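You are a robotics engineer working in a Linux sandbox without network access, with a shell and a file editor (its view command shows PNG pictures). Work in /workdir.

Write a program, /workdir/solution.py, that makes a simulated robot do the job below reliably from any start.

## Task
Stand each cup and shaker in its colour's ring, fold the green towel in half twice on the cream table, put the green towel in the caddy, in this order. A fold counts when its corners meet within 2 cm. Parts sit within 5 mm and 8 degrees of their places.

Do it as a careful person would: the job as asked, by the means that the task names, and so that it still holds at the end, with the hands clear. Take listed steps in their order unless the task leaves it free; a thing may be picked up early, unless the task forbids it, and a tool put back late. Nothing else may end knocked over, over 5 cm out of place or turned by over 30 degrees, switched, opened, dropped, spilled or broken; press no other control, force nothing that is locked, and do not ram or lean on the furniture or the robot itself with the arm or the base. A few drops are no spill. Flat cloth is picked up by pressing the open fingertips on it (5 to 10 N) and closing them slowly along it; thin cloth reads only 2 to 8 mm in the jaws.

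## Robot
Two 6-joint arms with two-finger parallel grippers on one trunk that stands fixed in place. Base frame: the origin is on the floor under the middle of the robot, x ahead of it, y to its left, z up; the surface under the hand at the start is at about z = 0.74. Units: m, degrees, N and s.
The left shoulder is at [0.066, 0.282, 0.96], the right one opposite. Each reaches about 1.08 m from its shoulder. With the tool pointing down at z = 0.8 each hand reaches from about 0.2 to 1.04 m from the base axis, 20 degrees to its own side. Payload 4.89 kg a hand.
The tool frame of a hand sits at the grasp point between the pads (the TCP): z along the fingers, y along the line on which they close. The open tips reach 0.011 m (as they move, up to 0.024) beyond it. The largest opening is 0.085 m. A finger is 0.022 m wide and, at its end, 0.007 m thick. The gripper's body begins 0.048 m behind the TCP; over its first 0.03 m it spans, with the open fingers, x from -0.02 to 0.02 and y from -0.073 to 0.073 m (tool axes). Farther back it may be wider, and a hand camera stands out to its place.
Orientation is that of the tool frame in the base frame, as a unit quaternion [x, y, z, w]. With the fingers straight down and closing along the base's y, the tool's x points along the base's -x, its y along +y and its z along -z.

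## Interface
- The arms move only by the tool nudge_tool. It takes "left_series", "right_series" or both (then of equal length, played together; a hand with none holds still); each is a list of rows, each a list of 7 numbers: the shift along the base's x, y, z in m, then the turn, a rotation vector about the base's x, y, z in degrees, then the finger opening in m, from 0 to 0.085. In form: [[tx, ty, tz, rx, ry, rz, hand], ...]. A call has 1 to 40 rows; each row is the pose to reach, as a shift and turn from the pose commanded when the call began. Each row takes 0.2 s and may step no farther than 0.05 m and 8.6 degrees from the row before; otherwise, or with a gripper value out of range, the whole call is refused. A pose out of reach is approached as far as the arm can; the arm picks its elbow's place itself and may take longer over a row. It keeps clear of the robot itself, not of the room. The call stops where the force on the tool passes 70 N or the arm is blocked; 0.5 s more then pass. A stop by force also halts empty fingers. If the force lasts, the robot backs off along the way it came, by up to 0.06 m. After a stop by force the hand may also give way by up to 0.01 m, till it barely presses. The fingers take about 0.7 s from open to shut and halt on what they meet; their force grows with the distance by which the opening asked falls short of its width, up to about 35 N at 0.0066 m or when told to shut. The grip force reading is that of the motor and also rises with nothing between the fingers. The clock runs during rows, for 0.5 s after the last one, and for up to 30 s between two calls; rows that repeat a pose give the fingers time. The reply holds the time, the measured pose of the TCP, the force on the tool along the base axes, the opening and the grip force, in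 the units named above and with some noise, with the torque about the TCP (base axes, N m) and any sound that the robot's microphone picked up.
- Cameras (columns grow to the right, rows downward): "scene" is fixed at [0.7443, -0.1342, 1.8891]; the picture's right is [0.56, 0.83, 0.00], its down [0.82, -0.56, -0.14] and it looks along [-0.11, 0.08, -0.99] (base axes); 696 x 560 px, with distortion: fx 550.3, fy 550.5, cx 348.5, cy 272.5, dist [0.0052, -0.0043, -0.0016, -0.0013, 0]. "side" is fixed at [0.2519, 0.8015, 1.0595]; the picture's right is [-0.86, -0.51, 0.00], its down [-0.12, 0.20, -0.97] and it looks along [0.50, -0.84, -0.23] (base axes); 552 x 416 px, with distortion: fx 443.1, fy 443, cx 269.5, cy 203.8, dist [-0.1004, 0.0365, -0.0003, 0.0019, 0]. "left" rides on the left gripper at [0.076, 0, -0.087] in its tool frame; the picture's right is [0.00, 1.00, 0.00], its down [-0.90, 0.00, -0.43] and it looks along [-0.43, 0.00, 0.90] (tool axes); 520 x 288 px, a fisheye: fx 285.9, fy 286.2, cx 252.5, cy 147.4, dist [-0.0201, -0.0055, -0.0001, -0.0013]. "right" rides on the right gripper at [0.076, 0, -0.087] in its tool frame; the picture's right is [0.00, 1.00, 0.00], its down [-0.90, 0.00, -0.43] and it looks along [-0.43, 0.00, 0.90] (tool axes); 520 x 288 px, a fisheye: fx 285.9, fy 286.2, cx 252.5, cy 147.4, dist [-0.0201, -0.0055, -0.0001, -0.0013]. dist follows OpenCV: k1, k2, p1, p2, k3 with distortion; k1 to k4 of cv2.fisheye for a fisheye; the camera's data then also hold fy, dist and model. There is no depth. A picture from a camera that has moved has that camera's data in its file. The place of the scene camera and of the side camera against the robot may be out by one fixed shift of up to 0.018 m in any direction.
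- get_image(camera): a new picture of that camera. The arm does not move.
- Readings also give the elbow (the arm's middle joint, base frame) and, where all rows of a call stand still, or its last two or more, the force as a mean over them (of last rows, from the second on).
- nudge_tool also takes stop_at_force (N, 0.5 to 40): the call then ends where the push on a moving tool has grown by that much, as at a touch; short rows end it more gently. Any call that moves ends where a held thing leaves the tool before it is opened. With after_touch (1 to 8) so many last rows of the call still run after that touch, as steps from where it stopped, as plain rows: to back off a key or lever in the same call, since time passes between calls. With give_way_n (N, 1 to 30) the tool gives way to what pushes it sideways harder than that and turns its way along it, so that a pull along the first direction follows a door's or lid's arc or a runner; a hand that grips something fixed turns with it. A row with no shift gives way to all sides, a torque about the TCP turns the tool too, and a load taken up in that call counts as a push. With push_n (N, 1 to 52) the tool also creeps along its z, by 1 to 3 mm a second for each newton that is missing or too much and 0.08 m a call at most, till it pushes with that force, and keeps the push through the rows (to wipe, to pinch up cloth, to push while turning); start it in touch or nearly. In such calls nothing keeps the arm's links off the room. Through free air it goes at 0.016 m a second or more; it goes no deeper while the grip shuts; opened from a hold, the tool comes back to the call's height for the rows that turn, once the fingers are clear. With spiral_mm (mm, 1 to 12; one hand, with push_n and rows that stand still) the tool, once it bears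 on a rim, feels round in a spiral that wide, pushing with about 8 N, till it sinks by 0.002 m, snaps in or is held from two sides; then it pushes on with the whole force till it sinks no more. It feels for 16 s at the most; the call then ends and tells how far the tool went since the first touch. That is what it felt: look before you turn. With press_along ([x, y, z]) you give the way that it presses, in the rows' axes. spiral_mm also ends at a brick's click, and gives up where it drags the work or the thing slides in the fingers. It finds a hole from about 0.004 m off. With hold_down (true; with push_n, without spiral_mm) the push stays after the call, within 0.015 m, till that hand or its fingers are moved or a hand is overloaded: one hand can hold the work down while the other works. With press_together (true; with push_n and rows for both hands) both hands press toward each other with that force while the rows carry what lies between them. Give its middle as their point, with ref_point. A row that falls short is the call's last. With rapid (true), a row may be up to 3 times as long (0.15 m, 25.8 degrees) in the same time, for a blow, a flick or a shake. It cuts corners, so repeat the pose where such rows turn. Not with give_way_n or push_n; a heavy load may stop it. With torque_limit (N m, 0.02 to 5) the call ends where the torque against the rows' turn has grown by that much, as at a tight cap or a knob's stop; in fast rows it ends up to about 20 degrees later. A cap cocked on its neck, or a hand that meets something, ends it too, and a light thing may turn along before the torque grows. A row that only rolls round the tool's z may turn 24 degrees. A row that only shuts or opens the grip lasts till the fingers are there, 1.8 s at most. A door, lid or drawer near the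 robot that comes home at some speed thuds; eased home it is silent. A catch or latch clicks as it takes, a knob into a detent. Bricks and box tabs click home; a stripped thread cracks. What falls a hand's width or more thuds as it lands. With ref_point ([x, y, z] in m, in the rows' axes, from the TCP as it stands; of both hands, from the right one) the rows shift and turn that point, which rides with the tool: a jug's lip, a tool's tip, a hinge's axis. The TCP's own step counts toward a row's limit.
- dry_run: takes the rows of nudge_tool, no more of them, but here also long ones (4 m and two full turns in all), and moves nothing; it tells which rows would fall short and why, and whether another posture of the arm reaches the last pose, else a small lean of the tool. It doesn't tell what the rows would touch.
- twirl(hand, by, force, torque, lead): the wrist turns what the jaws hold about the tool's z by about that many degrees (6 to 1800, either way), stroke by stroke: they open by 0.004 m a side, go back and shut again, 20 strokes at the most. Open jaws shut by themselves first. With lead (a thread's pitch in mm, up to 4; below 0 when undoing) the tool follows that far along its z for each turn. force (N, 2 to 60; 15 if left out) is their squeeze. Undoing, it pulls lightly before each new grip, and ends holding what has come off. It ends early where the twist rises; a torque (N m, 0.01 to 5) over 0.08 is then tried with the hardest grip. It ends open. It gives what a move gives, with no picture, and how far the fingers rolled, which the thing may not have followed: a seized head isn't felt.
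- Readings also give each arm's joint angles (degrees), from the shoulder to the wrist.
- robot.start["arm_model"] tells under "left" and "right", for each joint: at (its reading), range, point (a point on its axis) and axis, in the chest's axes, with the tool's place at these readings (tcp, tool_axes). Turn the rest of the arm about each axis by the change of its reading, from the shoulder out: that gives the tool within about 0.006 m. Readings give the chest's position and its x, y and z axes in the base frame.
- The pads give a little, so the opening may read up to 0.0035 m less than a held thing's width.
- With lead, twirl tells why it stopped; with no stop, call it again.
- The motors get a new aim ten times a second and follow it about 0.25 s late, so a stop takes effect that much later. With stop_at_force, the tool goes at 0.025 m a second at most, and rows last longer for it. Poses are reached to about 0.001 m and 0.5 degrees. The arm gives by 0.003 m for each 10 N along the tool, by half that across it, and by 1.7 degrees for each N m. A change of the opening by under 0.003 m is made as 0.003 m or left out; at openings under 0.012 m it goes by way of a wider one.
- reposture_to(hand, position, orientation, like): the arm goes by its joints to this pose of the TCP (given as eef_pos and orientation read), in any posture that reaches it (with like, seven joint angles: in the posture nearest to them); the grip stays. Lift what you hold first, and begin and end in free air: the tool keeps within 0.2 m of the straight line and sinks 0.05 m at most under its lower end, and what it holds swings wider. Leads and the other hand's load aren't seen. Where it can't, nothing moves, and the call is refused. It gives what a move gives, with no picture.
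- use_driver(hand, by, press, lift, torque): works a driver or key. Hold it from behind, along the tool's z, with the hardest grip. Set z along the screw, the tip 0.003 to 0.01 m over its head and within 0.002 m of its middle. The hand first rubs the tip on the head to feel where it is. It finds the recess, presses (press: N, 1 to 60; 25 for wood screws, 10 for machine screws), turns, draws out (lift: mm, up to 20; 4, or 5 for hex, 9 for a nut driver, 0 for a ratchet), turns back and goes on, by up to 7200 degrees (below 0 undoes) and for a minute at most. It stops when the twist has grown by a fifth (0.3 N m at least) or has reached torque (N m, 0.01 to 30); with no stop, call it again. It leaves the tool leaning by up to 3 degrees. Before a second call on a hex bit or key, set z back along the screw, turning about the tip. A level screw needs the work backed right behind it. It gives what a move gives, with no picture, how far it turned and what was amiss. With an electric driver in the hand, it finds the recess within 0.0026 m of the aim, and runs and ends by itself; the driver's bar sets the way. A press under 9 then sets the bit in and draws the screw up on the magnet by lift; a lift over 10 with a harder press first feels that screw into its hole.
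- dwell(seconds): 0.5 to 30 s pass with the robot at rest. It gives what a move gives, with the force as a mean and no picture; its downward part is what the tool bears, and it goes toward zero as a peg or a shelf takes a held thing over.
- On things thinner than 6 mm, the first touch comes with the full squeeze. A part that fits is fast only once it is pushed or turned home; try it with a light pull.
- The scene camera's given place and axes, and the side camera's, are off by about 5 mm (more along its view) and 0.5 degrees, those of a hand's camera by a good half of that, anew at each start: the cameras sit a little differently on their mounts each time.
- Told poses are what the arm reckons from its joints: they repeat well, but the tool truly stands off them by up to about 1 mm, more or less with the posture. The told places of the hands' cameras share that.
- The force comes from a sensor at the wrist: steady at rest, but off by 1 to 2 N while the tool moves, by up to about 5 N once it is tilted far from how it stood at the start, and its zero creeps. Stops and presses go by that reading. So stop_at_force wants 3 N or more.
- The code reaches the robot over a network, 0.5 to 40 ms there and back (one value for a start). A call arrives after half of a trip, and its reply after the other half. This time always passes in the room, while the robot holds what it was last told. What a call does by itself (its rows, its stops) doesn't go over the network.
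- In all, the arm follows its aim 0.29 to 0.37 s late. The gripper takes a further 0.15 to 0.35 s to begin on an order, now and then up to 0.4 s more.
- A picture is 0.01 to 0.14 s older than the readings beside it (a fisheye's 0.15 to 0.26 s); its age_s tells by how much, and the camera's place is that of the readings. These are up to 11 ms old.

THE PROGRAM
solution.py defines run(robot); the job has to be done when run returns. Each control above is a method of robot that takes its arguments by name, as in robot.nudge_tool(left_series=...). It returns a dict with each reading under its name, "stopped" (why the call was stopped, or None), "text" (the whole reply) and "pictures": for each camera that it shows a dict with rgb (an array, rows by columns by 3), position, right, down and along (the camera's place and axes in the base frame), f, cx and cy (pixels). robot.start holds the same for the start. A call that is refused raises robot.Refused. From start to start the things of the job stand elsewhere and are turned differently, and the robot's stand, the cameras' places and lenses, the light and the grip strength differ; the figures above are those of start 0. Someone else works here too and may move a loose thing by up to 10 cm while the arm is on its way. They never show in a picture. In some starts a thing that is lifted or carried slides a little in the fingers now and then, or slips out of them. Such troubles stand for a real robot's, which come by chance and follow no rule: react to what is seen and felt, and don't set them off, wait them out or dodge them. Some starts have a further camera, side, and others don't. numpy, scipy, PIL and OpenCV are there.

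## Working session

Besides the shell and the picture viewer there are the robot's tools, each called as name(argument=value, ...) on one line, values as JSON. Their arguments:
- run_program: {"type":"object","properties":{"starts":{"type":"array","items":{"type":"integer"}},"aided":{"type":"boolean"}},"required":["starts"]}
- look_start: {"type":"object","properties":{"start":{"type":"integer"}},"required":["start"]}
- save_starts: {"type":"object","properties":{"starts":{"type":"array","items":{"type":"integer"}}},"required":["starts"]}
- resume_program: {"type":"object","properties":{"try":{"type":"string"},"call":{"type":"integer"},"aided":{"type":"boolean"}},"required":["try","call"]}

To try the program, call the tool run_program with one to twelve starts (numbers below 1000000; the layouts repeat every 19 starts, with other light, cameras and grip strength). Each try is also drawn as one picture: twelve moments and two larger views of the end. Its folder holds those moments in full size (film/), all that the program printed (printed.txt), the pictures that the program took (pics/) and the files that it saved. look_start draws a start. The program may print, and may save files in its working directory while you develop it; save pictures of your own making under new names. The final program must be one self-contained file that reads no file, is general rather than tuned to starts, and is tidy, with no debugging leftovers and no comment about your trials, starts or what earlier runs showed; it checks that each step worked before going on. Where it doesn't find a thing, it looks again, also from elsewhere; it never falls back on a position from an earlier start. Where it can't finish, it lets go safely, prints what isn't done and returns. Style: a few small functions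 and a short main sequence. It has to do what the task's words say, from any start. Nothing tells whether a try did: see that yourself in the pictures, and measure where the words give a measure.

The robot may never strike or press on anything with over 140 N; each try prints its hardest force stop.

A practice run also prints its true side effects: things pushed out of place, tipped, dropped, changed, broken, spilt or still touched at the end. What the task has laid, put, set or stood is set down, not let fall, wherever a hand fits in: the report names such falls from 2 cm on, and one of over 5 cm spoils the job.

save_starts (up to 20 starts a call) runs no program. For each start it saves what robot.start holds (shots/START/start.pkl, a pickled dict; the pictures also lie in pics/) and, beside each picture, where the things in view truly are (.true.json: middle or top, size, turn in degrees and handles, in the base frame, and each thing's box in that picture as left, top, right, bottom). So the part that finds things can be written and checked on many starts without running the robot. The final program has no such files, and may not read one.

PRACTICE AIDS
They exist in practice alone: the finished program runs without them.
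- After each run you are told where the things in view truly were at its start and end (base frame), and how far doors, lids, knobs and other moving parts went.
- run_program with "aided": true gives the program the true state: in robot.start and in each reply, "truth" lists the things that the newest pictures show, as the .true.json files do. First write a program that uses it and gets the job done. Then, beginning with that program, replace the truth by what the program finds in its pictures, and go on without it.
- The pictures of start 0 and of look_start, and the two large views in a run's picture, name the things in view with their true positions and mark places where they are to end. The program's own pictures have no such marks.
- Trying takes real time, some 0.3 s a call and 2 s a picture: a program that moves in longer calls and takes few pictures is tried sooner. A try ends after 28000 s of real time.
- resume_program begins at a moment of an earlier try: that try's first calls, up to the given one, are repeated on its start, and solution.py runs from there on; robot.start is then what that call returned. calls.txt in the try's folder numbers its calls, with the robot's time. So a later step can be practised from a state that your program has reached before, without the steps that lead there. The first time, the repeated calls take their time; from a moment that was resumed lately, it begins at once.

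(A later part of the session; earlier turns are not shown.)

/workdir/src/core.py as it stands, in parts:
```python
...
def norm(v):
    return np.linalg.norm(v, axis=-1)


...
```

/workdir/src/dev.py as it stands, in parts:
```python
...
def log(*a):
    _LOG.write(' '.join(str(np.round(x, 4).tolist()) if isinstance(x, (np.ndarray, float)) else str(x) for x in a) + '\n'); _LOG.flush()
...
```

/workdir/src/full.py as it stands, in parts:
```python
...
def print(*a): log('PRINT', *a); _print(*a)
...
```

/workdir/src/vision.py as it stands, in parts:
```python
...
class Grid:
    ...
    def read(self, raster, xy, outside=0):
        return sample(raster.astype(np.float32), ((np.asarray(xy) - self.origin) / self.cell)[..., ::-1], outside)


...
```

```bash
cd /workdir; for d in runs/030_*; do echo $d; grep -h "^RES" $d/log.txt | sed "s/'//g; s/, / /g; s/RES //; s/: /=/g; s/stagger/stg/; s/length/len/; s/widths/W/; s/force/f/; s/steps/st/; s/inset/in/" | cut -c1-250; done | head -70
```

```text
runs/030_start114
{k=0 site=0 in=9 w=40 f=5.0 st=10 stg=-3 along=1 len=[334 337] M=[-0.007 0.064] F=[4.7 4.2] t=9.6 W=[3.6 3.6 3.6 4.4] d1=[[18 18] [18 18]] d2=[[25 26] [25 27]] left=[[4 4] [4 5]]}
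{k=1 site=39 in=9 w=60 f=5.0 st=10 stg=-3 along=1 len=[325 328] M=[0.021 -0.042] F=[4.7 5.4] t=10.8 W=[11.2 10.8 10.8 3.6] d1=[[18 20] [17 13]] d2=[[22 27] [21 17]] left=[[4 3] [4 -7]]}
{k=2 site=-39 in=3 w=46 f=10.5 st=4 stg=-2 along=6 len=[319 332] M=[0.035 0.155] F=[10.3 10.0] t=7.3 W=[3.2 3.2 3.2 0.0] d1=[[18 23] [17 23]] d2=[[21 23] [21 23]] left=[[-2 13] [-2 14]]}
{k=3 site=78 in=3 w=60 f=5.0 st=10 stg=-1 along=5 len=[309 321] M=[0.045 0.06] F=[4.6 5.1] t=10.0 W=[6.4 6.0 6.0 1.6] d1=[[13 27] [12 25]] d2=[[16 38] [16 35]] left=[[16 5] [16 3]]}
{k=4 site=-78 in=9 w=46 f=5.0 st=10 stg=0 along=6 len=[288 302] M=[0.043 0.065] F=[5.2 6.2] t=10.5 W=[6.8 6.8 6.8 2.8] d1=[[10 -2] [11 -2]] d2=[[20 0] [24 0]] left=[[5 -1] [-5 -1]]}
{k=5 site=0 in=3 w=60 f=5.0 st=4 stg=5 along=2 len=[284 308] M=[0.028 -0.056] F=[5.1 4.9] t=8.1 W=[4.0 4.0 4.0 3.6] d1=[[28 28] [26 27]] d2=[[35 37] [31 36]] left=[[11 12] [9 12]]}
{k=6 site=39 in=9 w=40 f=10.5 st=10 stg=5 along=1 len=[261 288] M=[-0.213 0.195] F=[9.7 10.2] t=10.5 W=[7.6 2.8 2.8 4.4] d1=[[1 13] [1 -5]] d2=[[1 21] [1 -4]] left=[[-3 33] [-1 10]]}
{k=7 site=-39 in=3 w=46 f=10.5 st=4 stg=7 along=12 len=[231 279] M=[0.27 0.103] F=[10.2 10.0] t=7.7 W=[0.0 0.0 0.0 3.6] d1=[[-19 -1] [-19 0]] d2=[[-19 0] [-18 1]] left=[[0 -5] [-7 -3]]}
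{k=8 site=78 in=3 w=46 f=5.0 st=10 stg=10 along=9 len=[236 289] M=[-0.046 0.09] F=[4.9 3.0] t=5.5 W=[4.0 4.0 4.0 3.2] d1=[[0 18] [0 21]] d2=[[0 22] [0 32]] left=[[0 -5] [0 -1]]}
{k=9 site=-78 in=3 w=46 f=10.5 st=4 stg=10 along=7 len=[241 290] M=[0.035 0.039] F=[10.4 9.5] t=7.8 W=[3.6 3.6 3.6 4.0] d1=[[22 1] [22 0]] d2=[[33 1] [33 0]] left=[[13 -1] [27 0]]}
{k=10 site=0 in=9 w=60 f=5.0 st=4 stg=5 along=14 len=[229 262] M=[-0.049 0.01] F=[5.2 4.9] t=7.9 W=[6.0 6.0 6.0 3.2] d1=[[-7 32] [-11 25]] d2=[[-7 38] [-11 29]] left=[[-15 1] [-19 -2]]}
{k=11 site=0 in=9 w=46 f=10.5 st=4 stg=7 along=13 len=[244 283] M=[0.036 0.212] F=[9.2 9.5] t=3.5 W=[5.6 5.6 5.6 3.2] d1=[[-10 8] [-10 16]] d2=[[-7 17] [-10 23]] left=[[-14 -23] [-18 -7]]}
runs/030_start115
runs/030_start116
{k=0 site=0 in=9 w=51 f=10.5 st=4 stg=4 along=-3 len=[336 336] M=[-0.057 0.168] F=[9.9 8.8] t=7.2 W=[4.7 3.1 3.1 3.6] d1=[[20 19] [19 16]] d2=[[27 26] [27 23]] left=[[11 11] [10 8]]}
{k=1 site=39 in=3 w=40 f=5.0 st=10 stg=3 along=-1 len=[314 318] M=[-0.009 0.105] F=[4.4 4.8] t=4.8 W=[4.4 3.9 3.9 3.6] d1=[[-1 18] [1 19]] d2=[[4 28] [6 28]] left=[[1 16] [2 15]]}
{k=2 site=-39 in=3 w=40 f=5.0 st=4 stg=2 along=-1 len=[297 301] M=[0.006 0.057] F=[4.8 4.8] t=7.9 W=[1.6 1.6 1.6 1.6] d1=[[13 6] [9 4]] d2=[[23 6] [9 4]] left=[[7 4] [5 2]]}
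{k=3 site=78 in=9 w=60 f=5.0 st=10 stg=2 along=-1 len=[286 294] M=[-0.127 0.17] F=[4.5 5.1] t=9.6 W=[5.2 4.7 4.7 2.9] d1=[[1 35] [0 22]] d2=[[1 47] [0 35]] left=[[1 11] [1 1]]}
{k=4 site=-78 in=3 w=46 f=5.0 st=10 stg=3 along=4 len=[274 293] M=[-0.078 0.107] F=[4.5 5.6] t=9.0 W=[3.6 2.1 2.1 3.6] d1=[[20 0] [1 0]] d2=[[23 1] [-2 1]] left=[[-8 1] [-9 0]]}
{k=5 site=0 in=3 w=40 f=10.5 st=4 stg=4 along=4 len=[281 302] M=[-0.086 0.155] F=[9.9 9.0] t=8.1 W=[3.9 3.9 3.9 2.9] d1=[[15 10] [15 13]] d2=[[23 14] [23 15]] left=[[10 8] [12 10]]}
{k=6 site=39 in=3 w=46 f=10.5 st=10 stg=3 along=4 len=[262 280] M=[-0.072 0.082] F=[9.6 8.4] t=8.7 W=[4.7 4.7 4.7 6.0] d1=[[0 15] [0 13]] d2=[[0 29] [0 25]] left=[[0 17] [0 15]]}
{k=7 site=-39 in=9 w=60 f=5.0 st=10 stg=2 along=6 len=[246 266] M=[-0.227 0.158] F=[4.4 2.2] t=9.9 W=[2.1 2.1 2.1 3.1] d1=[[21 2] [19 2]] d2=[[31 3] [16 2]] left=[[14 2] [3 2]]}
{k=8 site=78 in=3 w=46 f=5.0 st=10 stg=7 along=0 len=[230 262] M=[-0.13 0.108] F=[4.6 3.9] t=9.5 W=[3.9 3.9 3.9 3.9] d1=[[0 15] [0 16]] d2=[[0 18] [0 29]] left=[[-1 0] [-1 13]]}
{k=9 site=-78 in=9 w=40 f=5.0 st=10 stg=6 along=-6 len=[231 250] M=[-0.062 -0.014] F=[5.2 4.9] t=9.1 W=[6.5 6.5 6.5 2.3] d1=[[25 -2] [24 -1]] d2=[[27 -2] [39 -2]] left=[[-2 -2] [-3 -2]]}
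{k=10 site=0 in=3 w=60 f=5.0 st=4 stg=6 along=-6 len=[235 255] M=[-0.105 0.145] F=[4.0 5.2] t=7.4 W=[7.3 7.5 7.5 3.6] d1=[[11 18] [9 11]] d2=[[19 22] [16 15]] left=[[12 -5] [11 -11]]}
{k=11 site=0 in=3 w=51 f=10.5 st=4 stg=9 along=-4 len=[228 256] M=[0.019 0.388] F=[9.6 9.0] t=8.1 W=[4.4 3.9 3.9 12.0] d1=[[-1 18] [0 18]] d2=[[5 25] [5 24]] left=[[6 1] [6 0]]}
runs/030_start119
{k=0 site=0 in=3 w=51 f=5.0 st=4 stg=7 along=7 len=[332 321] M=[-0.035 0.116] F=[4.9 2.8] t=7.5 W=[2.1 2.1 2.1 4.8] d1=[[16 17] [15 16]] d2=[[23 23] [21 23]] left=[[20 19] [18 19]]}
{k=1 site=39 in=3 w=40 f=10.5 st=10 stg=7 along=6 len=[292 284] M=[-0.29 0.066] F=[9.3 10.2] t=8.1 W=[2.3 2.1 2.1 2.7] d1=[[15 8] [15 -7]] d2=[[15 15] [15 -5]] left=[[12 28] [12 10]]}
{k=2 site=-39 in=3 w=51 f=5.0 st=10 stg=12 along=15 len=[252 262] M=[-0.173 -0.125] F=[5.1 5.4] t=10.6 W=[3.6 2.3 2.3 3.6] d1=[[23 -2] [12 -2]] d2=[[30 -2] [14 -2]] left=[[9 -2] [6 -2]]}
{k=3 site=78 in=9 w=40 f=10.5 st=4 stg=11 along=13 len=[245 258] M=[-0.399 -0.177] F=[12.2 11.7] t=7.7 W=[2.7 2.7 2.7 8.4] d1=[[50 17] [47 -12]] d2=[[53 36] [50 -5]] left=[[45 36] [42 22]]}
{k=4 site=-78 in=3 w=46 f=10.5 st=10 stg=15 along=14 len=[181 209] M=[0.036 0.194] F=[10.4 11.7] t=9.1 W=[6.3 2.3 2.3 3.2] d1=[[22 0] [0 0]] d2=[[22 0] [-15 0]] left=[[25 -1] [-10 0]]}
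{k=5 site=0 in=9 w=46 f=5.0 st=4 stg=23 along=-4 len=[157 220] M=[-0.05 0.108] F=[3.7 3.5] t=4.5 W=[5.3 4.8 4.8 7.6] d1=[[10 -14] [11 5]] d2=[[17 -14] [17 4]] left=[[-2 -36] [0 -15]]}
{k=6 site=39 in=3 w=40 f=5.0 st=4 stg=22 along=-9 len=[198 235] M=[-0.166 0.104] F=[4.5 4.2] t=7.6 W=[1.3 0.0 0.0 0.0] d1=[[7 -11] [8 -12]] d2=[[7 -11] [8 -12]] left=[[0 19] [1 19]]}
{k=7 site=-39 in=9 w=60 f=5.0 st=4 stg=20 along=-10 len=[179 217] M=[0.02 -0.096] F=[5.0 5.1] t=7.5 W=[9.2 4.0 4.0 3.2] d1=[[-3 10] [4 11]] d2=[[4 10] [12 11]] left=[[-9 11] [0 11]]}
{k=8 site=78 in=3 w=46 f=5.0 st=4 stg=23 along=-5 len=[177 207] M=[-0.136 0.084] F=[4.9 2.8] t=7.3 W=[1.7 0.0 0.0 2.3] d1=[[-3 -13] [0 -7]] d2=[[-3 -19] [1 -12]] left=[[-8 4] [-4 6]]}
{k=9 site=-78 in=3 w=60 f=5.0 st=10 stg=21 along=-4 len=[181 205] M=[0.104 -0.143] F=[4.9 4.7] t=28.8 W=[2.7 2.7 2.7 2.1] d1=[[11 -2] [0 -3]] d2=[[12 -2] [1 -3]] left=[[10 -12] [10 -13]]}
{k=10 site=0 in=9 w=60 f=10.5 st=10 stg=18 along=-4 len=[183 207] M=[-0.434 -0.134] F=[9.9 9.2] t=5.4 W=[10.5 10.1 10.1 11.1] d1=[[29 24] [28 13]] d2=[[39 35] [39 23]] left=[[9 17] [11 6]]}
{k=11 site=0 in=9 w=51 f=5.0 st=10 stg=16 along=1 len=[157 192] M=[-0.219 0.135] F=[5.5 4.4] t=7.8 W=[10.5 10.1 10.1 9.7] d1=[[14 10] [14 10]] d2=[[25 20] [24 19]] left=[[-11 -4] [-9 -4]]}
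runs/030_start120
{k=0 site=0 in=9 w=46 f=10.5 st=4 stg=-2 along=-1 len=[336 337] M=[0.018 0.033] F=[9.1 10.7] t=7.9 W=[6.8 6.8 6.8 4.0] d1=[[11 23] [12 23]] d2=[[20 31] [21 32]] left=[[-1 9] [0 10]]}
{k=1 site=39 in=3 w=51 f=10.5 st=10 stg=-4 along=-1 len=[328 327] M=[-0.086 -0.012] F=[9.6 9.2] t=4.1 W=[6.4 6.0 6.0 4.0] d1=[[10 23] [10 22]] d2=[[13 33] [12 33]] left=[[-12 6] [-12 7]]}
{k=2 site=-39 in=9 w=51 f=5.0 st=4 stg=-3 along=-2 len=[334 332] M=[0.008 -0.009] F=[5.2 5.2] t=7.3 W=[4.8 4.4 4.4 4.8] d1=[[27 41] [27 39]] d2=[[33 41] [33 38]] left=[[8 27] [13 25]]}
{k=3 site=78 in=9 w=40 f=10.5 st=10 stg=-1 along=2 len=[299 295] M=[-0.012 0.139] F=[9.6 8.5] t=8.1 W=[5.2 4.4 4.4 2.9] d1=[[1 21] [0 25]] d2=[[1 30] [0 32]] left=[[0 29] [0 49]]}
{k=4 site=-78 in=9 w=46 f=10.5 st=4 stg=-3 along=-8 len=[269 246] M=[0.029 0.032] F=[8.8 8.0] t=7.3 W=[3.6 2.9 2.9 2.0] d1=[[26 0] [5 0]] d2=[[30 0] [2 0]] left=[[10 -1] [-1 -1]]}
{k=5 site=0 in=9 w=60 f=5.0 st=10 stg=0 along=-13 len=[261 248] M=[-0.033 -0.059] F=[4.4 4.2] t=10.9 W=[7.2 7.2 7.2 7.2] d1=[[36 3] [28 -9]] d2=[[46 5] [38 -8]] left=[[32 -10] [25 -23]]}
{k=6 site=39 in=9 w=51 f=5.0 st=10 stg=2 along=-10 len=[239 246] M=[0.024 0.048] F=[5.4 4.3] t=10.9 W=[2.3 2.3 2.3 3.2] d1=[[1 15] [0 6]] d2=[[1 24] [0 4]] left=[[-3 12] [-5 2]]}
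{k=7 site=-39 in=9 w=46 f=10.5 st=10 stg=2 along=-6 len=[230 249] M=[0.093 0.265] F=[9.6 9.0] t=5.2 W=[5.2 5.2 5.2 6.8] d1=[[0 25] [3 26]] d2=[[7 29] [10 30]] left=[[-9 18] [-8 17]]}
{k=8 site=78 in=9 w=46 f=5.0 st=10 stg=2 along=-5 len=[221 240] M=[0.003 -0.062] F=[4.5 4.4] t=6.0 W=[2.3 2.0 2.0 3.2] d1=[[0 22] [0 23]] d2=[[0 22] [0 25]] left=[[1 17] [0 21]]}
{k=9 site=-78 in=3 w=51 f=5.0 st=4 stg=2 along=-7 len=[203 219] M=[0.043 0.058] F=[3.6 4.3] t=8.3 W=[2.0 2.0 2.0 2.3] d1=[[23 -3] [-9 -5]] d2=[[23 -3] [-13 -5]] left=[[40 -3] [17 -6]]}
{k=10 site=0 in=9 w=40 f=10.5 st=10 stg=0 along=-17 len=[167 208] M=[-0.277 -0.009] F=[9.2 7.2] t=8.8 W=[4.8 3.6 3.6 2.3] d1=[[-1 21] [-2 -5]] d2=[[-1 29] [-2 -7]] left=[[-29 22] [-29 17]]}
{k=11 site=0 in=3 w=51 f=5.0 st=10 stg=0 along=-15 len=[176 222] M=[-0.076 -0.016] F=[4.8 3.1] t=10.3 W=[2.9 2.9 2.9 3.6] d1=[[12 26] [12 -7]] d2=[[12 38] [12 -7]] left=[[1 28] [1 0]]}
runs/030_start123
{k=0 site=0 in=3 w=40 f=10.5 st=10 stg=-2 along=-1 len=[334 337] M=[0.036 0.206] F=[10.5 10.2] t=8.1 W=[2.3 2.3 2.3 5.2] d1=[[18 16] [18 16]] d2=[[23 21] [23 20]] left=[[5 27] [-1 27]]}
{k=1 site=39 in=9 w=60 f=5.0 st=10 stg=0 along=-4 len=[302 311] M=[-0.022 0.111] F=[4.4 2.4] t=5.9 W=[3.6 3.6 3.6 2.9] d1=[[26 14] [21 14]] d2=[[30 22] [23 22]] left=[[14 8] [7 8]]}
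{k=2 site=-39 in=3 w=60 f=10.5 st=4 stg=1 along=-7 len=[281 296] M=[0.064 0.212] F=[9.0 8.1] t=8.2 W=[10.9 10.4 10.4 3.1] d1=[[21 9] [17 8]] d2=[[29 9] [20 8]] left=[[-10 8] [-1 8]]}
{k=3 site=78 in=3 w=51 f=10.5 st=4 stg=-1 along=-2 len=[283 289] M=[-0.218 0.38] F=[8.7 10.6] t=3.7 W=[2.3 2.3 2.3 0.0] d1=[[9 27] [3 -2]] d2=[[9 39] [3 -3]] left=[[9 64] [3 30]]}
{k=4 site=-78 in=9 w=46 f=5.0 st=10 stg=-22 along=10 len=[212 257] M=[0.059 -0.03] F=[3.7 5.0] t=6.3 W=[2.3 2.3 2.3 3.9] d1=[[25 -1] [-9 -1]] d2=[[25 -1] [-19 -1]] left=[[14 -1] [-11 -1]]}
{k=5 site=0 in=3 w=40 f=10.5 st=4 stg=-17 along=-3 len=[198 270] M=[0.244 0.203] F=[9.6 11.5] t=7.1 W=[3.1 2.9 2.9 2.9] d1=[[21 -4] [15 -8]] d2=[[29 -5] [15 -8]] left=[[31 -5] [24 -8]]}
{k=6 site=39 in=9 w=40 f=5.0 st=4 stg=-16 along=-6 len=[173 251] M=[-0.034 0.093] F=[4.5 2.7] t=7.5 W=[4.4 4.4 4.4 3.6] d1=[[16 -3] [11 -3]] d2=[[16 4] [10 11]] left=[[-5 -11] [-9 -10]]}
{k=7 site=-39 in=9 w=46 f=5.0 st=10 stg=-4 along=-8 len=[190 271] M=[0.17 0.02] F=[4.9 4.2] t=9.9 W=[3.6 2.3 2.3 2.9] d1=[[3 0] [-10 0]] d2=[[12 0] [-11 0]] left=[[0 0] [-1 1]]}
{k=8 site=78 in=3 w=40 f=5.0 st=4 stg=-8 along=-9 len=[190 269] M=[0.038 0.108] F=[3.8 4.4] t=7.4 W=[3.6 3.6 3.6 3.6] d1=[[0 12] [1 -4]] d2=[[0 12] [1 -8]] left=[[-4 -7] [-3 -5]]}
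{k=9 site=-78 in=9 w=40 f=5.0 st=10 stg=-5 along=-9 len=[201 278] M=[0.213 0.164] F=[4.7 4.6] t=11.1 W=[2.1 2.1 2.1 3.9] d1=[[10 -1] [-17 0]] d2=[[10 -1] [-19 0]] left=[[-7 -1] [-19 -1]]}
{k=10 site=0 in=3 w=40 f=10.5 st=10 stg=-3 along=-15 len=[208 300] M=[0.092 0.245] F=[8.9 10.5] t=8.1 W=[6.8 2.1 2.1 3.9] d1=[[7 1] [7 -1]] d2=[[8 1] [9 0]] left=[[6 1] [7 -1]]}
{k=11 site=0 in=3 w=51 f=5.0 st=10 stg=-4 along=-14 len=[201 292] M=[0.237 0.146] F=[4.1 1.1] t=15.1 W=[2.3 2.3 2.3 2.9] d1=[[2 -1] [4 -2]] d2=[[2 -1] [5 -1]] left=[[1 -14] [3 -17]]}
runs/030_start124
runs/030_start128
{k=0 site=0 in=9 w=60 f=10.5 st=4 stg=10 along=-19 len=[324 318] M=[0.034 -0.086] F=[10.3 9.2] t=3.2 W=[11.1 10.7 10.7 4.8] d1=[[21 25] [22 23]] d2=[[26 32] [29 30]] left=[[9 14] [11 11]]}
{k=1 site=39 in=9 w=46 f=5.0 st=4 stg=11 along=-17 len=[301 297] M=[-0.029 -0.051] F=[5.5 4.5] t=7.9 W=[2.7 2.7 2.7 2.7] d1=[[0 18] [0 14]] d2=[[0 28] [0 13]] left=[[-1 13] [0 10]]}
```

```bash
cd /workdir; cat > f2d.py <<'E'
import sys,re,glob,numpy as np,ast
rows=[]
for g in sys.argv[1:]:
  for run in sorted(glob.glob('runs/'+g)):
    L=open(run+'/log.txt').read().split('\n'); nth=0
    for i,l in enumerate(L):
        if l.startswith('PRINT Try') or l.startswith('AGAIN'): nth+=1
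        if not l.startswith('NOTE hang'): continue
        h=np.array(ast.literal_eval(l[10:]))
        if h[:,2].mean()<-225 and abs(h[:,1]).mean()>140: continue
        j=i
        while j>0:
            w=re.findall(r'\| (l|r) \[([^\]]*)\] F\[([^\]]*)\] w([\d.]+)',L[j])
            if len(w)==2 and float(w[0][3])>0.03: break
            j-=1
        op=float(w[0][3]); ws=[]
        for m in L[j+1:i]:
            w=re.findall(r'\| (l|r) \[([^\]]*)\] F\[([^\]]*)\] w([\d.]+)',m)
            if len(w)==2: ws.append((round(float(w[0][3])*1e3,1),round(float(w[1][3])*1e3,1)))
        k=j
        while not (' pic ' in L[k] and '[[' in L[k]): k-=1
        c=np.array(ast.literal_eval(re.search(r'\[\[.*\]\]',L[k]).group(0)))
        if np.linalg.norm(c[0]-c[1])>0.06: continue
        k=i
        while k<len(L) and not L[k].startswith('STATE 2'): k+=1
        if k==len(L): continue
        tr=ast.literal_eval(re.search(r'true (\[[^\]]*\])',L[k]).group(1))
        miss=(h[:,1]<70).sum()>=2
        rows.append((miss,ws[1][0],run[5:].ljust(12),'try%d'%nth,'MISS' if miss else 'ok  ','op %.0f'%(op*1e3),'W',ws[1],'f1',int(1e3*np.linalg.norm(c[0]-c[1])),int(1e3*np.linalg.norm(c[2]-c[3])),'worst',max(tr),tr,'hang r',np.round(np.hypot(h[:,0],h[:,2])).astype(int).tolist()))
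for r in sorted(rows,key=lambda r:r[:2]): print(*r[2:])
E
python3 f2d.py '02[6-9]_*' '031_*'
```

```text
027_start18  try0 ok   op 51 W (2.4, 3.2) f1 15 27 worst 54 [38, 50, 7, 51, 54, 41] hang r [175, 165, 166, 168]
028_start61  try2 ok   op 51 W (2.4, 3.6) f1 8 3 worst 20 [20, 6, 6, 18, 6, 16] hang r [172, 166, 155, 156]
027_start0   try0 ok   op 46 W (2.7, 3.5) f1 3 3 worst 20 [3, 16, 19, 5, 5, 20] hang r [173, 177, 177, 172]
031_start146 try0 ok   op 52 W (2.7, 3.6) f1 3 5 worst 29 [10, 15, 21, 16, 10, 29] hang r [153, 149, 153, 164]
028_start67  try3 ok   op 52 W (2.9, 2.6) f1 10 5 worst 16 [9, 15, 15, 4, 11, 16] hang r [163, 173, 173, 167]
028_start69  try2 ok   op 52 W (2.9, 4.3) f1 8 18 worst 32 [16, 32, 16, 8, 23, 26] hang r [164, 171, 171, 142]
031_start143 try0 ok   op 44 W (3.1, 5.3) f1 5 8 worst 34 [28, 20, 14, 14, 34, 15] hang r [164, 147, 138, 144]
031_start144 try0 ok   op 52 W (3.2, 3.6) f1 9 14 worst 42 [28, 14, 20, 30, 11, 42] hang r [156, 171, 155, 140]
028_start64  try1 ok   op 51 W (3.3, 3.9) f1 6 11 worst 20 [10, 20, 16, 2, 11, 20] hang r [163, 169, 174, 164]
026_start0   try0 ok   op 55 W (3.5, 4.0) f1 19 32 worst 50 [20, 50, 34, 3, 22, 49] hang r [156, 159, 162, 138]
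029_start111 try0 ok   op 52 W (3.5, 4.3) f1 9 4 worst 13 [10, 5, 7, 11, 13, 8] hang r [168, 154, 167, 168]
027_start15  try0 ok   op 46 W (3.6, 4.0) f1 20 10 worst 22 [21, 11, 3, 17, 11, 22] hang r [178, 169, 172, 178]
029_start91  try0 ok   op 52 W (3.6, 4.0) f1 3 5 worst 14 [11, 7, 4, 11, 7, 14] hang r [169, 167, 160, 160]
031_start142 try1 ok   op 30 W (3.6, 5.2) f1 4 12 worst 26 [17, 9, 10, 20, 11, 26] hang r [151, 147, 153, 156]
028_start70  try2 ok   op 52 W (3.9, 5.3) f1 12 10 worst 25 [22, 12, 9, 19, 11, 25] hang r [176, 170, 165, 168]
031_start140 try0 ok   op 51 W (3.9, 5.1) f1 3 2 worst 17 [7, 14, 14, 4, 7, 17] hang r [156, 167, 169, 163]
026_start6   try0 ok   op 56 W (4.0, 12.3) f1 25 21 worst 36 [25, 26, 14, 10, 15, 36] hang r [139, 143, 142, 139]
026_start12  try0 ok   op 55 W (4.1, 3.2) f1 8 33 worst 35 [17, 35, 28, 9, 25, 34] hang r [157, 161, 162, 142]
031_start151 try0 ok   op 44 W (4.1, 2.7) f1 7 17 worst 56 [21, 55, 4, 36, 56, 20] hang r [151, 160, 174, 132]
029_start101 try0 ok   op 51 W (4.3, 4.1) f1 2 4 worst 10 [8, 4, 4, 10, 7, 10] hang r [171, 168, 161, 168]
031_start147 try0 ok   op 44 W (4.3, 4.7) f1 4 3 worst 10 [10, 5, 9, 3, 10, 8] hang r [141, 151, 152, 151]
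031_start148 try0 ok   op 52 W (4.3, 4.1) f1 13 4 worst 14 [11, 5, 11, 8, 14, 5] hang r [155, 147, 146, 147]
026_start10  try0 ok   op 56 W (4.4, 4.0) f1 8 15 worst 23 [16, 8, 15, 23, 22, 21] hang r [159, 141, 158, 161]
028_start57  try0 ok   op 52 W (4.5, 1.9) f1 14 6 worst 17 [11, 12, 5, 10, 17, 9] hang r [174, 164, 172, 172]
029_start81  try0 ok   op 52 W (4.5, 5.1) f1 8 7 worst 13 [6, 8, 5, 13, 13, 8] hang r [163, 159, 166, 165]
031_start141 try0 ok   op 52 W (4.8, 3.7) f1 5 3 worst 27 [7, 20, 23, 7, 6, 27] hang r [158, 162, 159, 148]
031_start150 try0 ok   op 52 W (4.8, 4.8) f1 6 2 worst 25 [25, 5, 22, 1, 25, 6] hang r [142, 161, 171, 167]
026_start9   try0 ok   op 56 W (4.9, 5.6) f1 6 5 worst 16 [7, 10, 16, 1, 8, 12] hang r [142, 143, 144, 143]
028_start59  try1 ok   op 52 W (5.2, 4.0) f1 8 7 worst 16 [8, 10, 13, 7, 6, 16] hang r [163, 169, 170, 167]
028_start59  try3 ok   op 51 W (5.2, 5.2) f1 14 9 worst 20 [18, 19, 6, 8, 18, 20] hang r [167, 153, 165, 169]
026_start16  try0 ok   op 56 W (5.3, 4.0) f1 2 1 worst 17 [6, 8, 17, 8, 11, 16] hang r [153, 161, 161, 159]
027_start5   try0 ok   op 47 W (5.4, 4.8) f1 5 5 worst 22 [5, 21, 22, 2, 7, 21] hang r [175, 177, 179, 170]
028_start62  try3 ok   op 51 W (5.6, 5.0) f1 8 16 worst 41 [10, 17, 29, 35, 41, 23] hang r [162, 153, 164, 166]
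027_start17  try0 ok   op 51 W (5.9, 5.1) f1 5 3 worst 18 [7, 18, 13, 4, 9, 18] hang r [174, 182, 183, 177]
028_start62  try1 ok   op 51 W (5.9, 3.6) f1 6 4 worst 14 [10, 8, 10, 7, 7, 14] hang r [158, 167, 168, 166]
029_start104 try0 ok   op 52 W (6.0, 4.7) f1 12 12 worst 14 [12, 10, 14, 3, 13, 13] hang r [155, 165, 168, 161]
029_start93  try0 ok   op 52 W (6.0, 5.2) f1 5 5 worst 15 [8, 13, 12, 3, 8, 15] hang r [154, 164, 168, 164]
027_start3   try0 ok   op 51 W (6.5, 5.3) f1 24 7 worst 21 [19, 11, 4, 15, 12, 21] hang r [182, 175, 173, 182]
029_start76  try0 ok   op 51 W (6.5, 5.3) f1 3 3 worst 12 [7, 11, 10, 4, 5, 12] hang r [160, 169, 169, 167]
027_start4   try0 ok   op 52 W (6.7, 4.5) f1 7 12 worst 21 [20, 15, 3, 18, 17, 21] hang r [182, 173, 173, 182]
029_start90  try0 ok   op 52 W (6.7, 4.5) f1 6 72 worst 10 [5, 6, 5, 9, 5, 10] hang r [167, 161, 160, 160]
026_start14  try0 ok   op 56 W (12.0, 4.4) f1 12 10 worst 30 [30, 14, 3, 17, 15, 30] hang r [166, 136, 157, 166]
028_start65  try0 MISS op 51 W (2.3, 2.3) f1 16 10 worst 268 [264, 184, 154, 8, 268, 184] hang r [232, 158, 168, 214]
028_start65  try1 MISS op 52 W (2.3, 2.7) f1 17 18 worst 188 [188, 100, 11, 92, 103, 187] hang r [158, 213, 206, 160]
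028_start69  try1 MISS op 51 W (2.3, 3.2) f1 6 3 worst 210 [207, 210, 8, 13, 209, 207] hang r [162, 263, 268, 164]
028_start75  try2 MISS op 52 W (2.3, 5.6) f1 3 19 worst 153 [93, 152, 69, 5, 92, 153] hang r [205, 166, 154, 211]
028_start61  try1 MISS op 52 W (2.4, 5.3) f1 9 5 worst 143 [98, 128, 63, 20, 88, 143] hang r [207, 170, 162, 206]
029_start96  try0 MISS op 51 W (2.6, 2.6) f1 1 3 worst 242 [236, 181, 167, 7, 242, 176] hang r [225, 157, 166, 219]
027_start6   try0 MISS op 46 W (2.9, 4.0) f1 8 12 worst 140 [131, 88, 13, 52, 79, 140] hang r [173, 208, 205, 172]
028_start61  try0 MISS op 52 W (2.9, 4.3) f1 4 7 worst 165 [118, 155, 11, 119, 165, 113] hang r [168, 218, 207, 167]
029_start78  try0 MISS op 51 W (3.0, 5.2) f1 10 11 worst 155 [155, 90, 13, 63, 97, 148] hang r [159, 211, 205, 164]
026_start1   try0 MISS op 56 W (11.2, 12.1) f1 3 3 worst 122 [102, 115, 30, 16, 99, 122] hang r [162, 200, 200, 144]
026_start5   try0 MISS op 56 W (11.9, 4.4) f1 4 14 worst 139 [105, 82, 36, 71, 59, 139] hang r [160, 203, 200, 144]
```

```bash
cd /workdir; cat > f2e.py <<'E'
import sys,re,glob,numpy as np,ast
norm=np.linalg.norm
rows=[]
pat=r'\| (l|r) \[([^\]]*)\] F\[([^\]]*)\] w([\d.]+)'
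for g in sys.argv[1:]:
  for run in sorted(glob.glob('runs/'+g)):
    L=open(run+'/log.txt').read().split('\n'); nth=0; layers=None
    for i,l in enumerate(L):
        if l.startswith('PRINT Try') or l.startswith('AGAIN'): nth+=1
        if not l.startswith('NOTE hang'): continue
        h=np.array(ast.literal_eval(l[10:]))
        if h[:,2].mean()<-225 and abs(h[:,1]).mean()>140:
            layers=sorted(([0,3],[1,2]),key=lambda e:-h[e,0].mean()); continue
        j=i
        while not (L[j].startswith('==') and '/fold/pinch' in L[j]): j-=1
        k=j
        while not (' pic ' in L[k] and '[[' in L[k]): k-=1
        c=np.array(ast.literal_eval(re.search(r'\[\[.*\]\]',L[k]).group(0)))[:,:2]
        if norm(c[0]-c[1])>0.06: continue
        seq=[re.findall(pat,m) for m in L[j:i]]; seq=[w for w in seq if len(w)==2]
        n=next(n for n,w in enumerate(seq) if float(w[0][3])<0.02); p=np.array(eval(seq[n-1][0][1])); pr=np.array(eval(seq[n-1][1][1]))
        u=(pr-p)[:2]/norm((pr-p)[:2]); v=np.array([-u[1],u[0]])
        low,top=layers; ins=[int(1e3*(p[:2]-c[e].mean(0))@u) for e in (top,low)]; off=[int(1e3*(p[:2]-c[e].mean(0))@v) for e in (top,low)]
        miss=(h[:,1]<70).sum()>=2
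        W=round(1e3*float(seq[n+1][0][3]),1)
        rows.append((W,run[5:].ljust(12),'try%d'%nth,'MISS' if miss else 'ok  ','op %.0f'%(1e3*float(seq[n-1][0][3])),'W',W,'R',round(1e3*float(seq[n+1][1][3]),1),'inset',ins,'off',off,'F',eval(seq[n-1][0][2])[2],eval(seq[n][0][2])[2],'z %.1f %.1f'%(1e3*(p[2]-.74),1e3*(eval(seq[n][0][1])[2]-.74))))
for r in sorted(rows,key=lambda r:r[0]): print(*r[1:])
E
python3 f2e.py '02[6-9]_*' '031_*'
```

```text
Traceback (most recent call last):
  File "/workdir/f2e.py", line 15, in <module>
    while not (L[j].startswith('==') and '/fold/pinch' in L[j]): j-=1
               ~^^^
IndexError: list index out of range
```

```bash
cd /workdir; python3 f2e.py '02[7-9]_*' '031_*' || grep -n "==" runs/027_start0/log.txt | tail -20
```

```text
10:== T/find_towel  
18:== T/pinch_a_tip   
20:== T/pinch_a_tip/pinch  {left: } 
27:== T/take_diagonal  
28:== T/take_diagonal/take_tail  left 
37:== T/take_diagonal/take_tail/pinch  {right: } 
48:== T/take_short_edge  
61:== T/take_short_edge/pinch  {right: } 
72:== T/lay_flat  0.26 
84:== T/turn_over   
85:== T/turn_over/pinch  {left: , right: } 
92:== T/turn_over/lay_flat  0.314 
106:== T/lift_by_middle   0 
120:== T/lay_doubled  0 
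137:== T/lay_doubled/checked  [0.56, -0.008] 1 
143:== T/lift_by_middle   1 
157:== T/lay_doubled  1 
173:== T/lay_doubled/checked  [0.48, -0.008] 2 
179:== T/stow   
181:== T/stow/pinch  {right: } Traceback (most recent call last):
  File "/workdir/f2e.py", line 15, in <module>
    while not (L[j].startswith('==') and '/fold/pinch' in L[j]): j-=1
               ~^^^
IndexError: list index out of range
```

```bash
cd /workdir; sed -i "s|'/fold/pinch' in L\[j\]|('/fold/pinch' in L[j] or 'lift_by_middle' in L[j])|" f2e.py; python3 f2e.py '02[7-9]_*' '031_*'
```

```text
028_start65  try0 MISS op 51 W 2.3 R 2.3 inset [16, 3] off [0, 2] F 5.6 4.7 z 23.7 27.4
028_start65  try1 MISS op 52 W 2.3 R 2.7 inset [16, 3] off [7, -2] F 7.2 6.7 z 23.3 26.7
028_start69  try1 MISS op 51 W 2.3 R 3.2 inset [15, 15] off [-1, 1] F 5.5 6.0 z 23.2 26.5
028_start75  try2 MISS op 52 W 2.3 R 5.6 inset [16, 8] off [-1, -8] F 7.1 5.9 z 23.0 26.7
031_start150 try0 ok   op 52 W 2.3 R 3.2 inset [6, 4] off [-8, 1] F 7.3 6.1 z 23.6 27.3
027_start18  try0 ok   op 51 W 2.4 R 3.2 inset [-8, 8] off [-1, -2] F 6.3 3.6 z 22.3 25.6
028_start61  try1 MISS op 52 W 2.4 R 5.3 inset [17, 12] off [4, 0] F 7.0 6.7 z 23.5 27.2
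028_start61  try2 ok   op 51 W 2.4 R 3.6 inset [18, 15] off [3, 0] F 4.9 5.3 z 23.5 27.7
028_start64  try3 MISS op 52 W 2.4 R 3.6 inset [13, 9] off [2, 0] F 5.8 7.7 z 23.3 27.2
031_start142 try1 ok   op 52 W 2.4 R 5.6 inset [7, 9] off [1, 0] F 8.1 7.7 z 23.0 26.7
031_start151 try0 ok   op 52 W 2.4 R 2.0 inset [8, 9] off [-4, 4] F 5.8 4.8 z 23.3 26.6
029_start96  try0 MISS op 51 W 2.6 R 2.6 inset [10, 11] off [0, 1] F 5.4 4.3 z 23.4 26.7
027_start0   try0 ok   op 46 W 2.7 R 3.5 inset [10, 8] off [-3, -1] F 5.6 4.8 z 24.8 27.4
031_start140 try0 ok   op 51 W 2.7 R 3.9 inset [5, 8] off [-5, 1] F 5.4 5.2 z 23.2 26.6
031_start146 try0 ok   op 52 W 2.7 R 3.6 inset [8, 10] off [0, -1] F 7.1 6.0 z 22.6 26.1
031_start143 try0 ok   op 52 W 2.8 R 3.7 inset [11, 8] off [0, -2] F 7.8 7.5 z 23.2 26.7
027_start6   try0 MISS op 46 W 2.9 R 4.0 inset [10, 1] off [0, -1] F 7.5 6.1 z 24.0 26.5
028_start61  try0 MISS op 52 W 2.9 R 4.3 inset [15, 18] off [0, 4] F 7.1 6.6 z 23.5 26.9
028_start67  try3 ok   op 52 W 2.9 R 2.6 inset [10, 12] off [-1, 0] F 7.4 6.8 z 23.0 26.5
028_start69  try2 ok   op 52 W 2.9 R 4.3 inset [15, 18] off [-7, 2] F 5.6 7.9 z 23.1 27.6
029_start78  try0 MISS op 51 W 3.0 R 5.2 inset [13, 6] off [-1, -3] F 7.3 7.1 z 22.8 26.4
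029_start96  try1 MISS op 52 W 3.2 R 3.8 inset [11, 4] off [-1, 4] F 6.7 6.7 z 23.2 26.6
031_start144 try0 ok   op 52 W 3.2 R 3.6 inset [6, 10] off [2, 1] F 8.5 8.1 z 22.8 26.5
031_start149 try1 ok   op 51 W 3.2 R 2.3 inset [5, 3] off [-1, 10] F 5.8 4.4 z 23.3 26.9
028_start64  try1 ok   op 51 W 3.3 R 3.9 inset [13, 8] off [5, 1] F 7.8 7.5 z 23.3 26.8
029_start111 try0 ok   op 52 W 3.5 R 4.3 inset [9, 10] off [-3, 1] F 5.9 6.2 z 23.1 27.0
027_start15  try0 ok   op 46 W 3.6 R 4.0 inset [8, 6] off [1, 0] F 7.8 7.0 z 24.0 26.6
029_start91  try0 ok   op 52 W 3.6 R 4.0 inset [11, 8] off [-3, -2] F 6.5 6.0 z 23.0 26.7
028_start70  try2 ok   op 52 W 3.9 R 5.3 inset [17, 6] off [1, 0] F 6.3 5.9 z 24.2 27.5
031_start140 try0 ok   op 51 W 3.9 R 5.1 inset [13, 13] off [0, 0] F 7.7 6.6 z 23.2 26.6
029_start101 try0 ok   op 51 W 4.3 R 4.1 inset [8, 9] off [-1, -1] F 7.0 6.4 z 23.2 26.9
031_start148 try0 ok   op 52 W 4.3 R 4.1 inset [8, 10] off [2, 0] F 6.2 7.0 z 23.5 26.7
028_start57  try0 ok   op 52 W 4.5 R 1.9 inset [10, 1] off [-1, 1] F 6.8 5.0 z 23.0 26.9
029_start81  try0 ok   op 52 W 4.5 R 5.1 inset [12, 6] off [1, -1] F 5.4 5.3 z 23.0 26.4
031_start147 try0 ok   op 52 W 4.7 R 3.9 inset [12, 8] off [1, 0] F 5.3 4.7 z 23.4 26.9
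031_start141 try0 ok   op 52 W 4.8 R 3.7 inset [11, 8] off [-3, 0] F 7.6 6.9 z 23.4 27.0
031_start150 try0 ok   op 52 W 4.8 R 4.8 inset [10, 10] off [-3, 0] F 7.1 6.5 z 23.6 27.3
028_start59  try1 ok   op 52 W 5.2 R 4.0 inset [17, 9] off [0, 0] F 6.3 6.8 z 23.2 26.7
028_start59  try3 ok   op 51 W 5.2 R 5.2 inset [17, 9] off [-6, 1] F 5.0 9.3 z 23.2 29.1
027_start5   try0 ok   op 47 W 5.4 R 4.8 inset [11, 9] off [2, 0] F 7.6 7.3 z 24.4 27.3
028_start62  try3 ok   op 51 W 5.6 R 5.0 inset [11, 3] off [-4, 3] F 6.8 10.1 z 23.0 28.4
027_start17  try0 ok   op 51 W 5.9 R 5.1 inset [12, 9] off [-1, 0] F 6.7 6.9 z 23.4 26.8
028_start62  try1 ok   op 51 W 5.9 R 3.6 inset [12, 14] off [-3, 0] F 5.0 3.9 z 23.0 26.8
029_start104 try0 ok   op 52 W 6.0 R 4.7 inset [9, 12] off [2, -1] F 5.8 7.5 z 23.5 27.1
029_start93  try0 ok   op 52 W 6.0 R 5.2 inset [12, 9] off [1, 0] F 5.4 4.2 z 23.2 26.9
027_start3   try0 ok   op 51 W 6.5 R 5.3 inset [9, 8] off [0, 1] F 5.4 4.3 z 23.5 27.0
029_start76  try0 ok   op 51 W 6.5 R 5.3 inset [10, 10] off [0, -1] F 5.4 4.9 z 23.3 27.0
027_start4   try0 ok   op 52 W 6.7 R 4.5 inset [9, 7] off [-2, -1] F 7.0 5.7 z 22.9 26.7
029_start90  try0 ok   op 52 W 6.7 R 4.5 inset [8, -14] off [0, -25] F 5.6 6.5 z 23.4 26.9
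```

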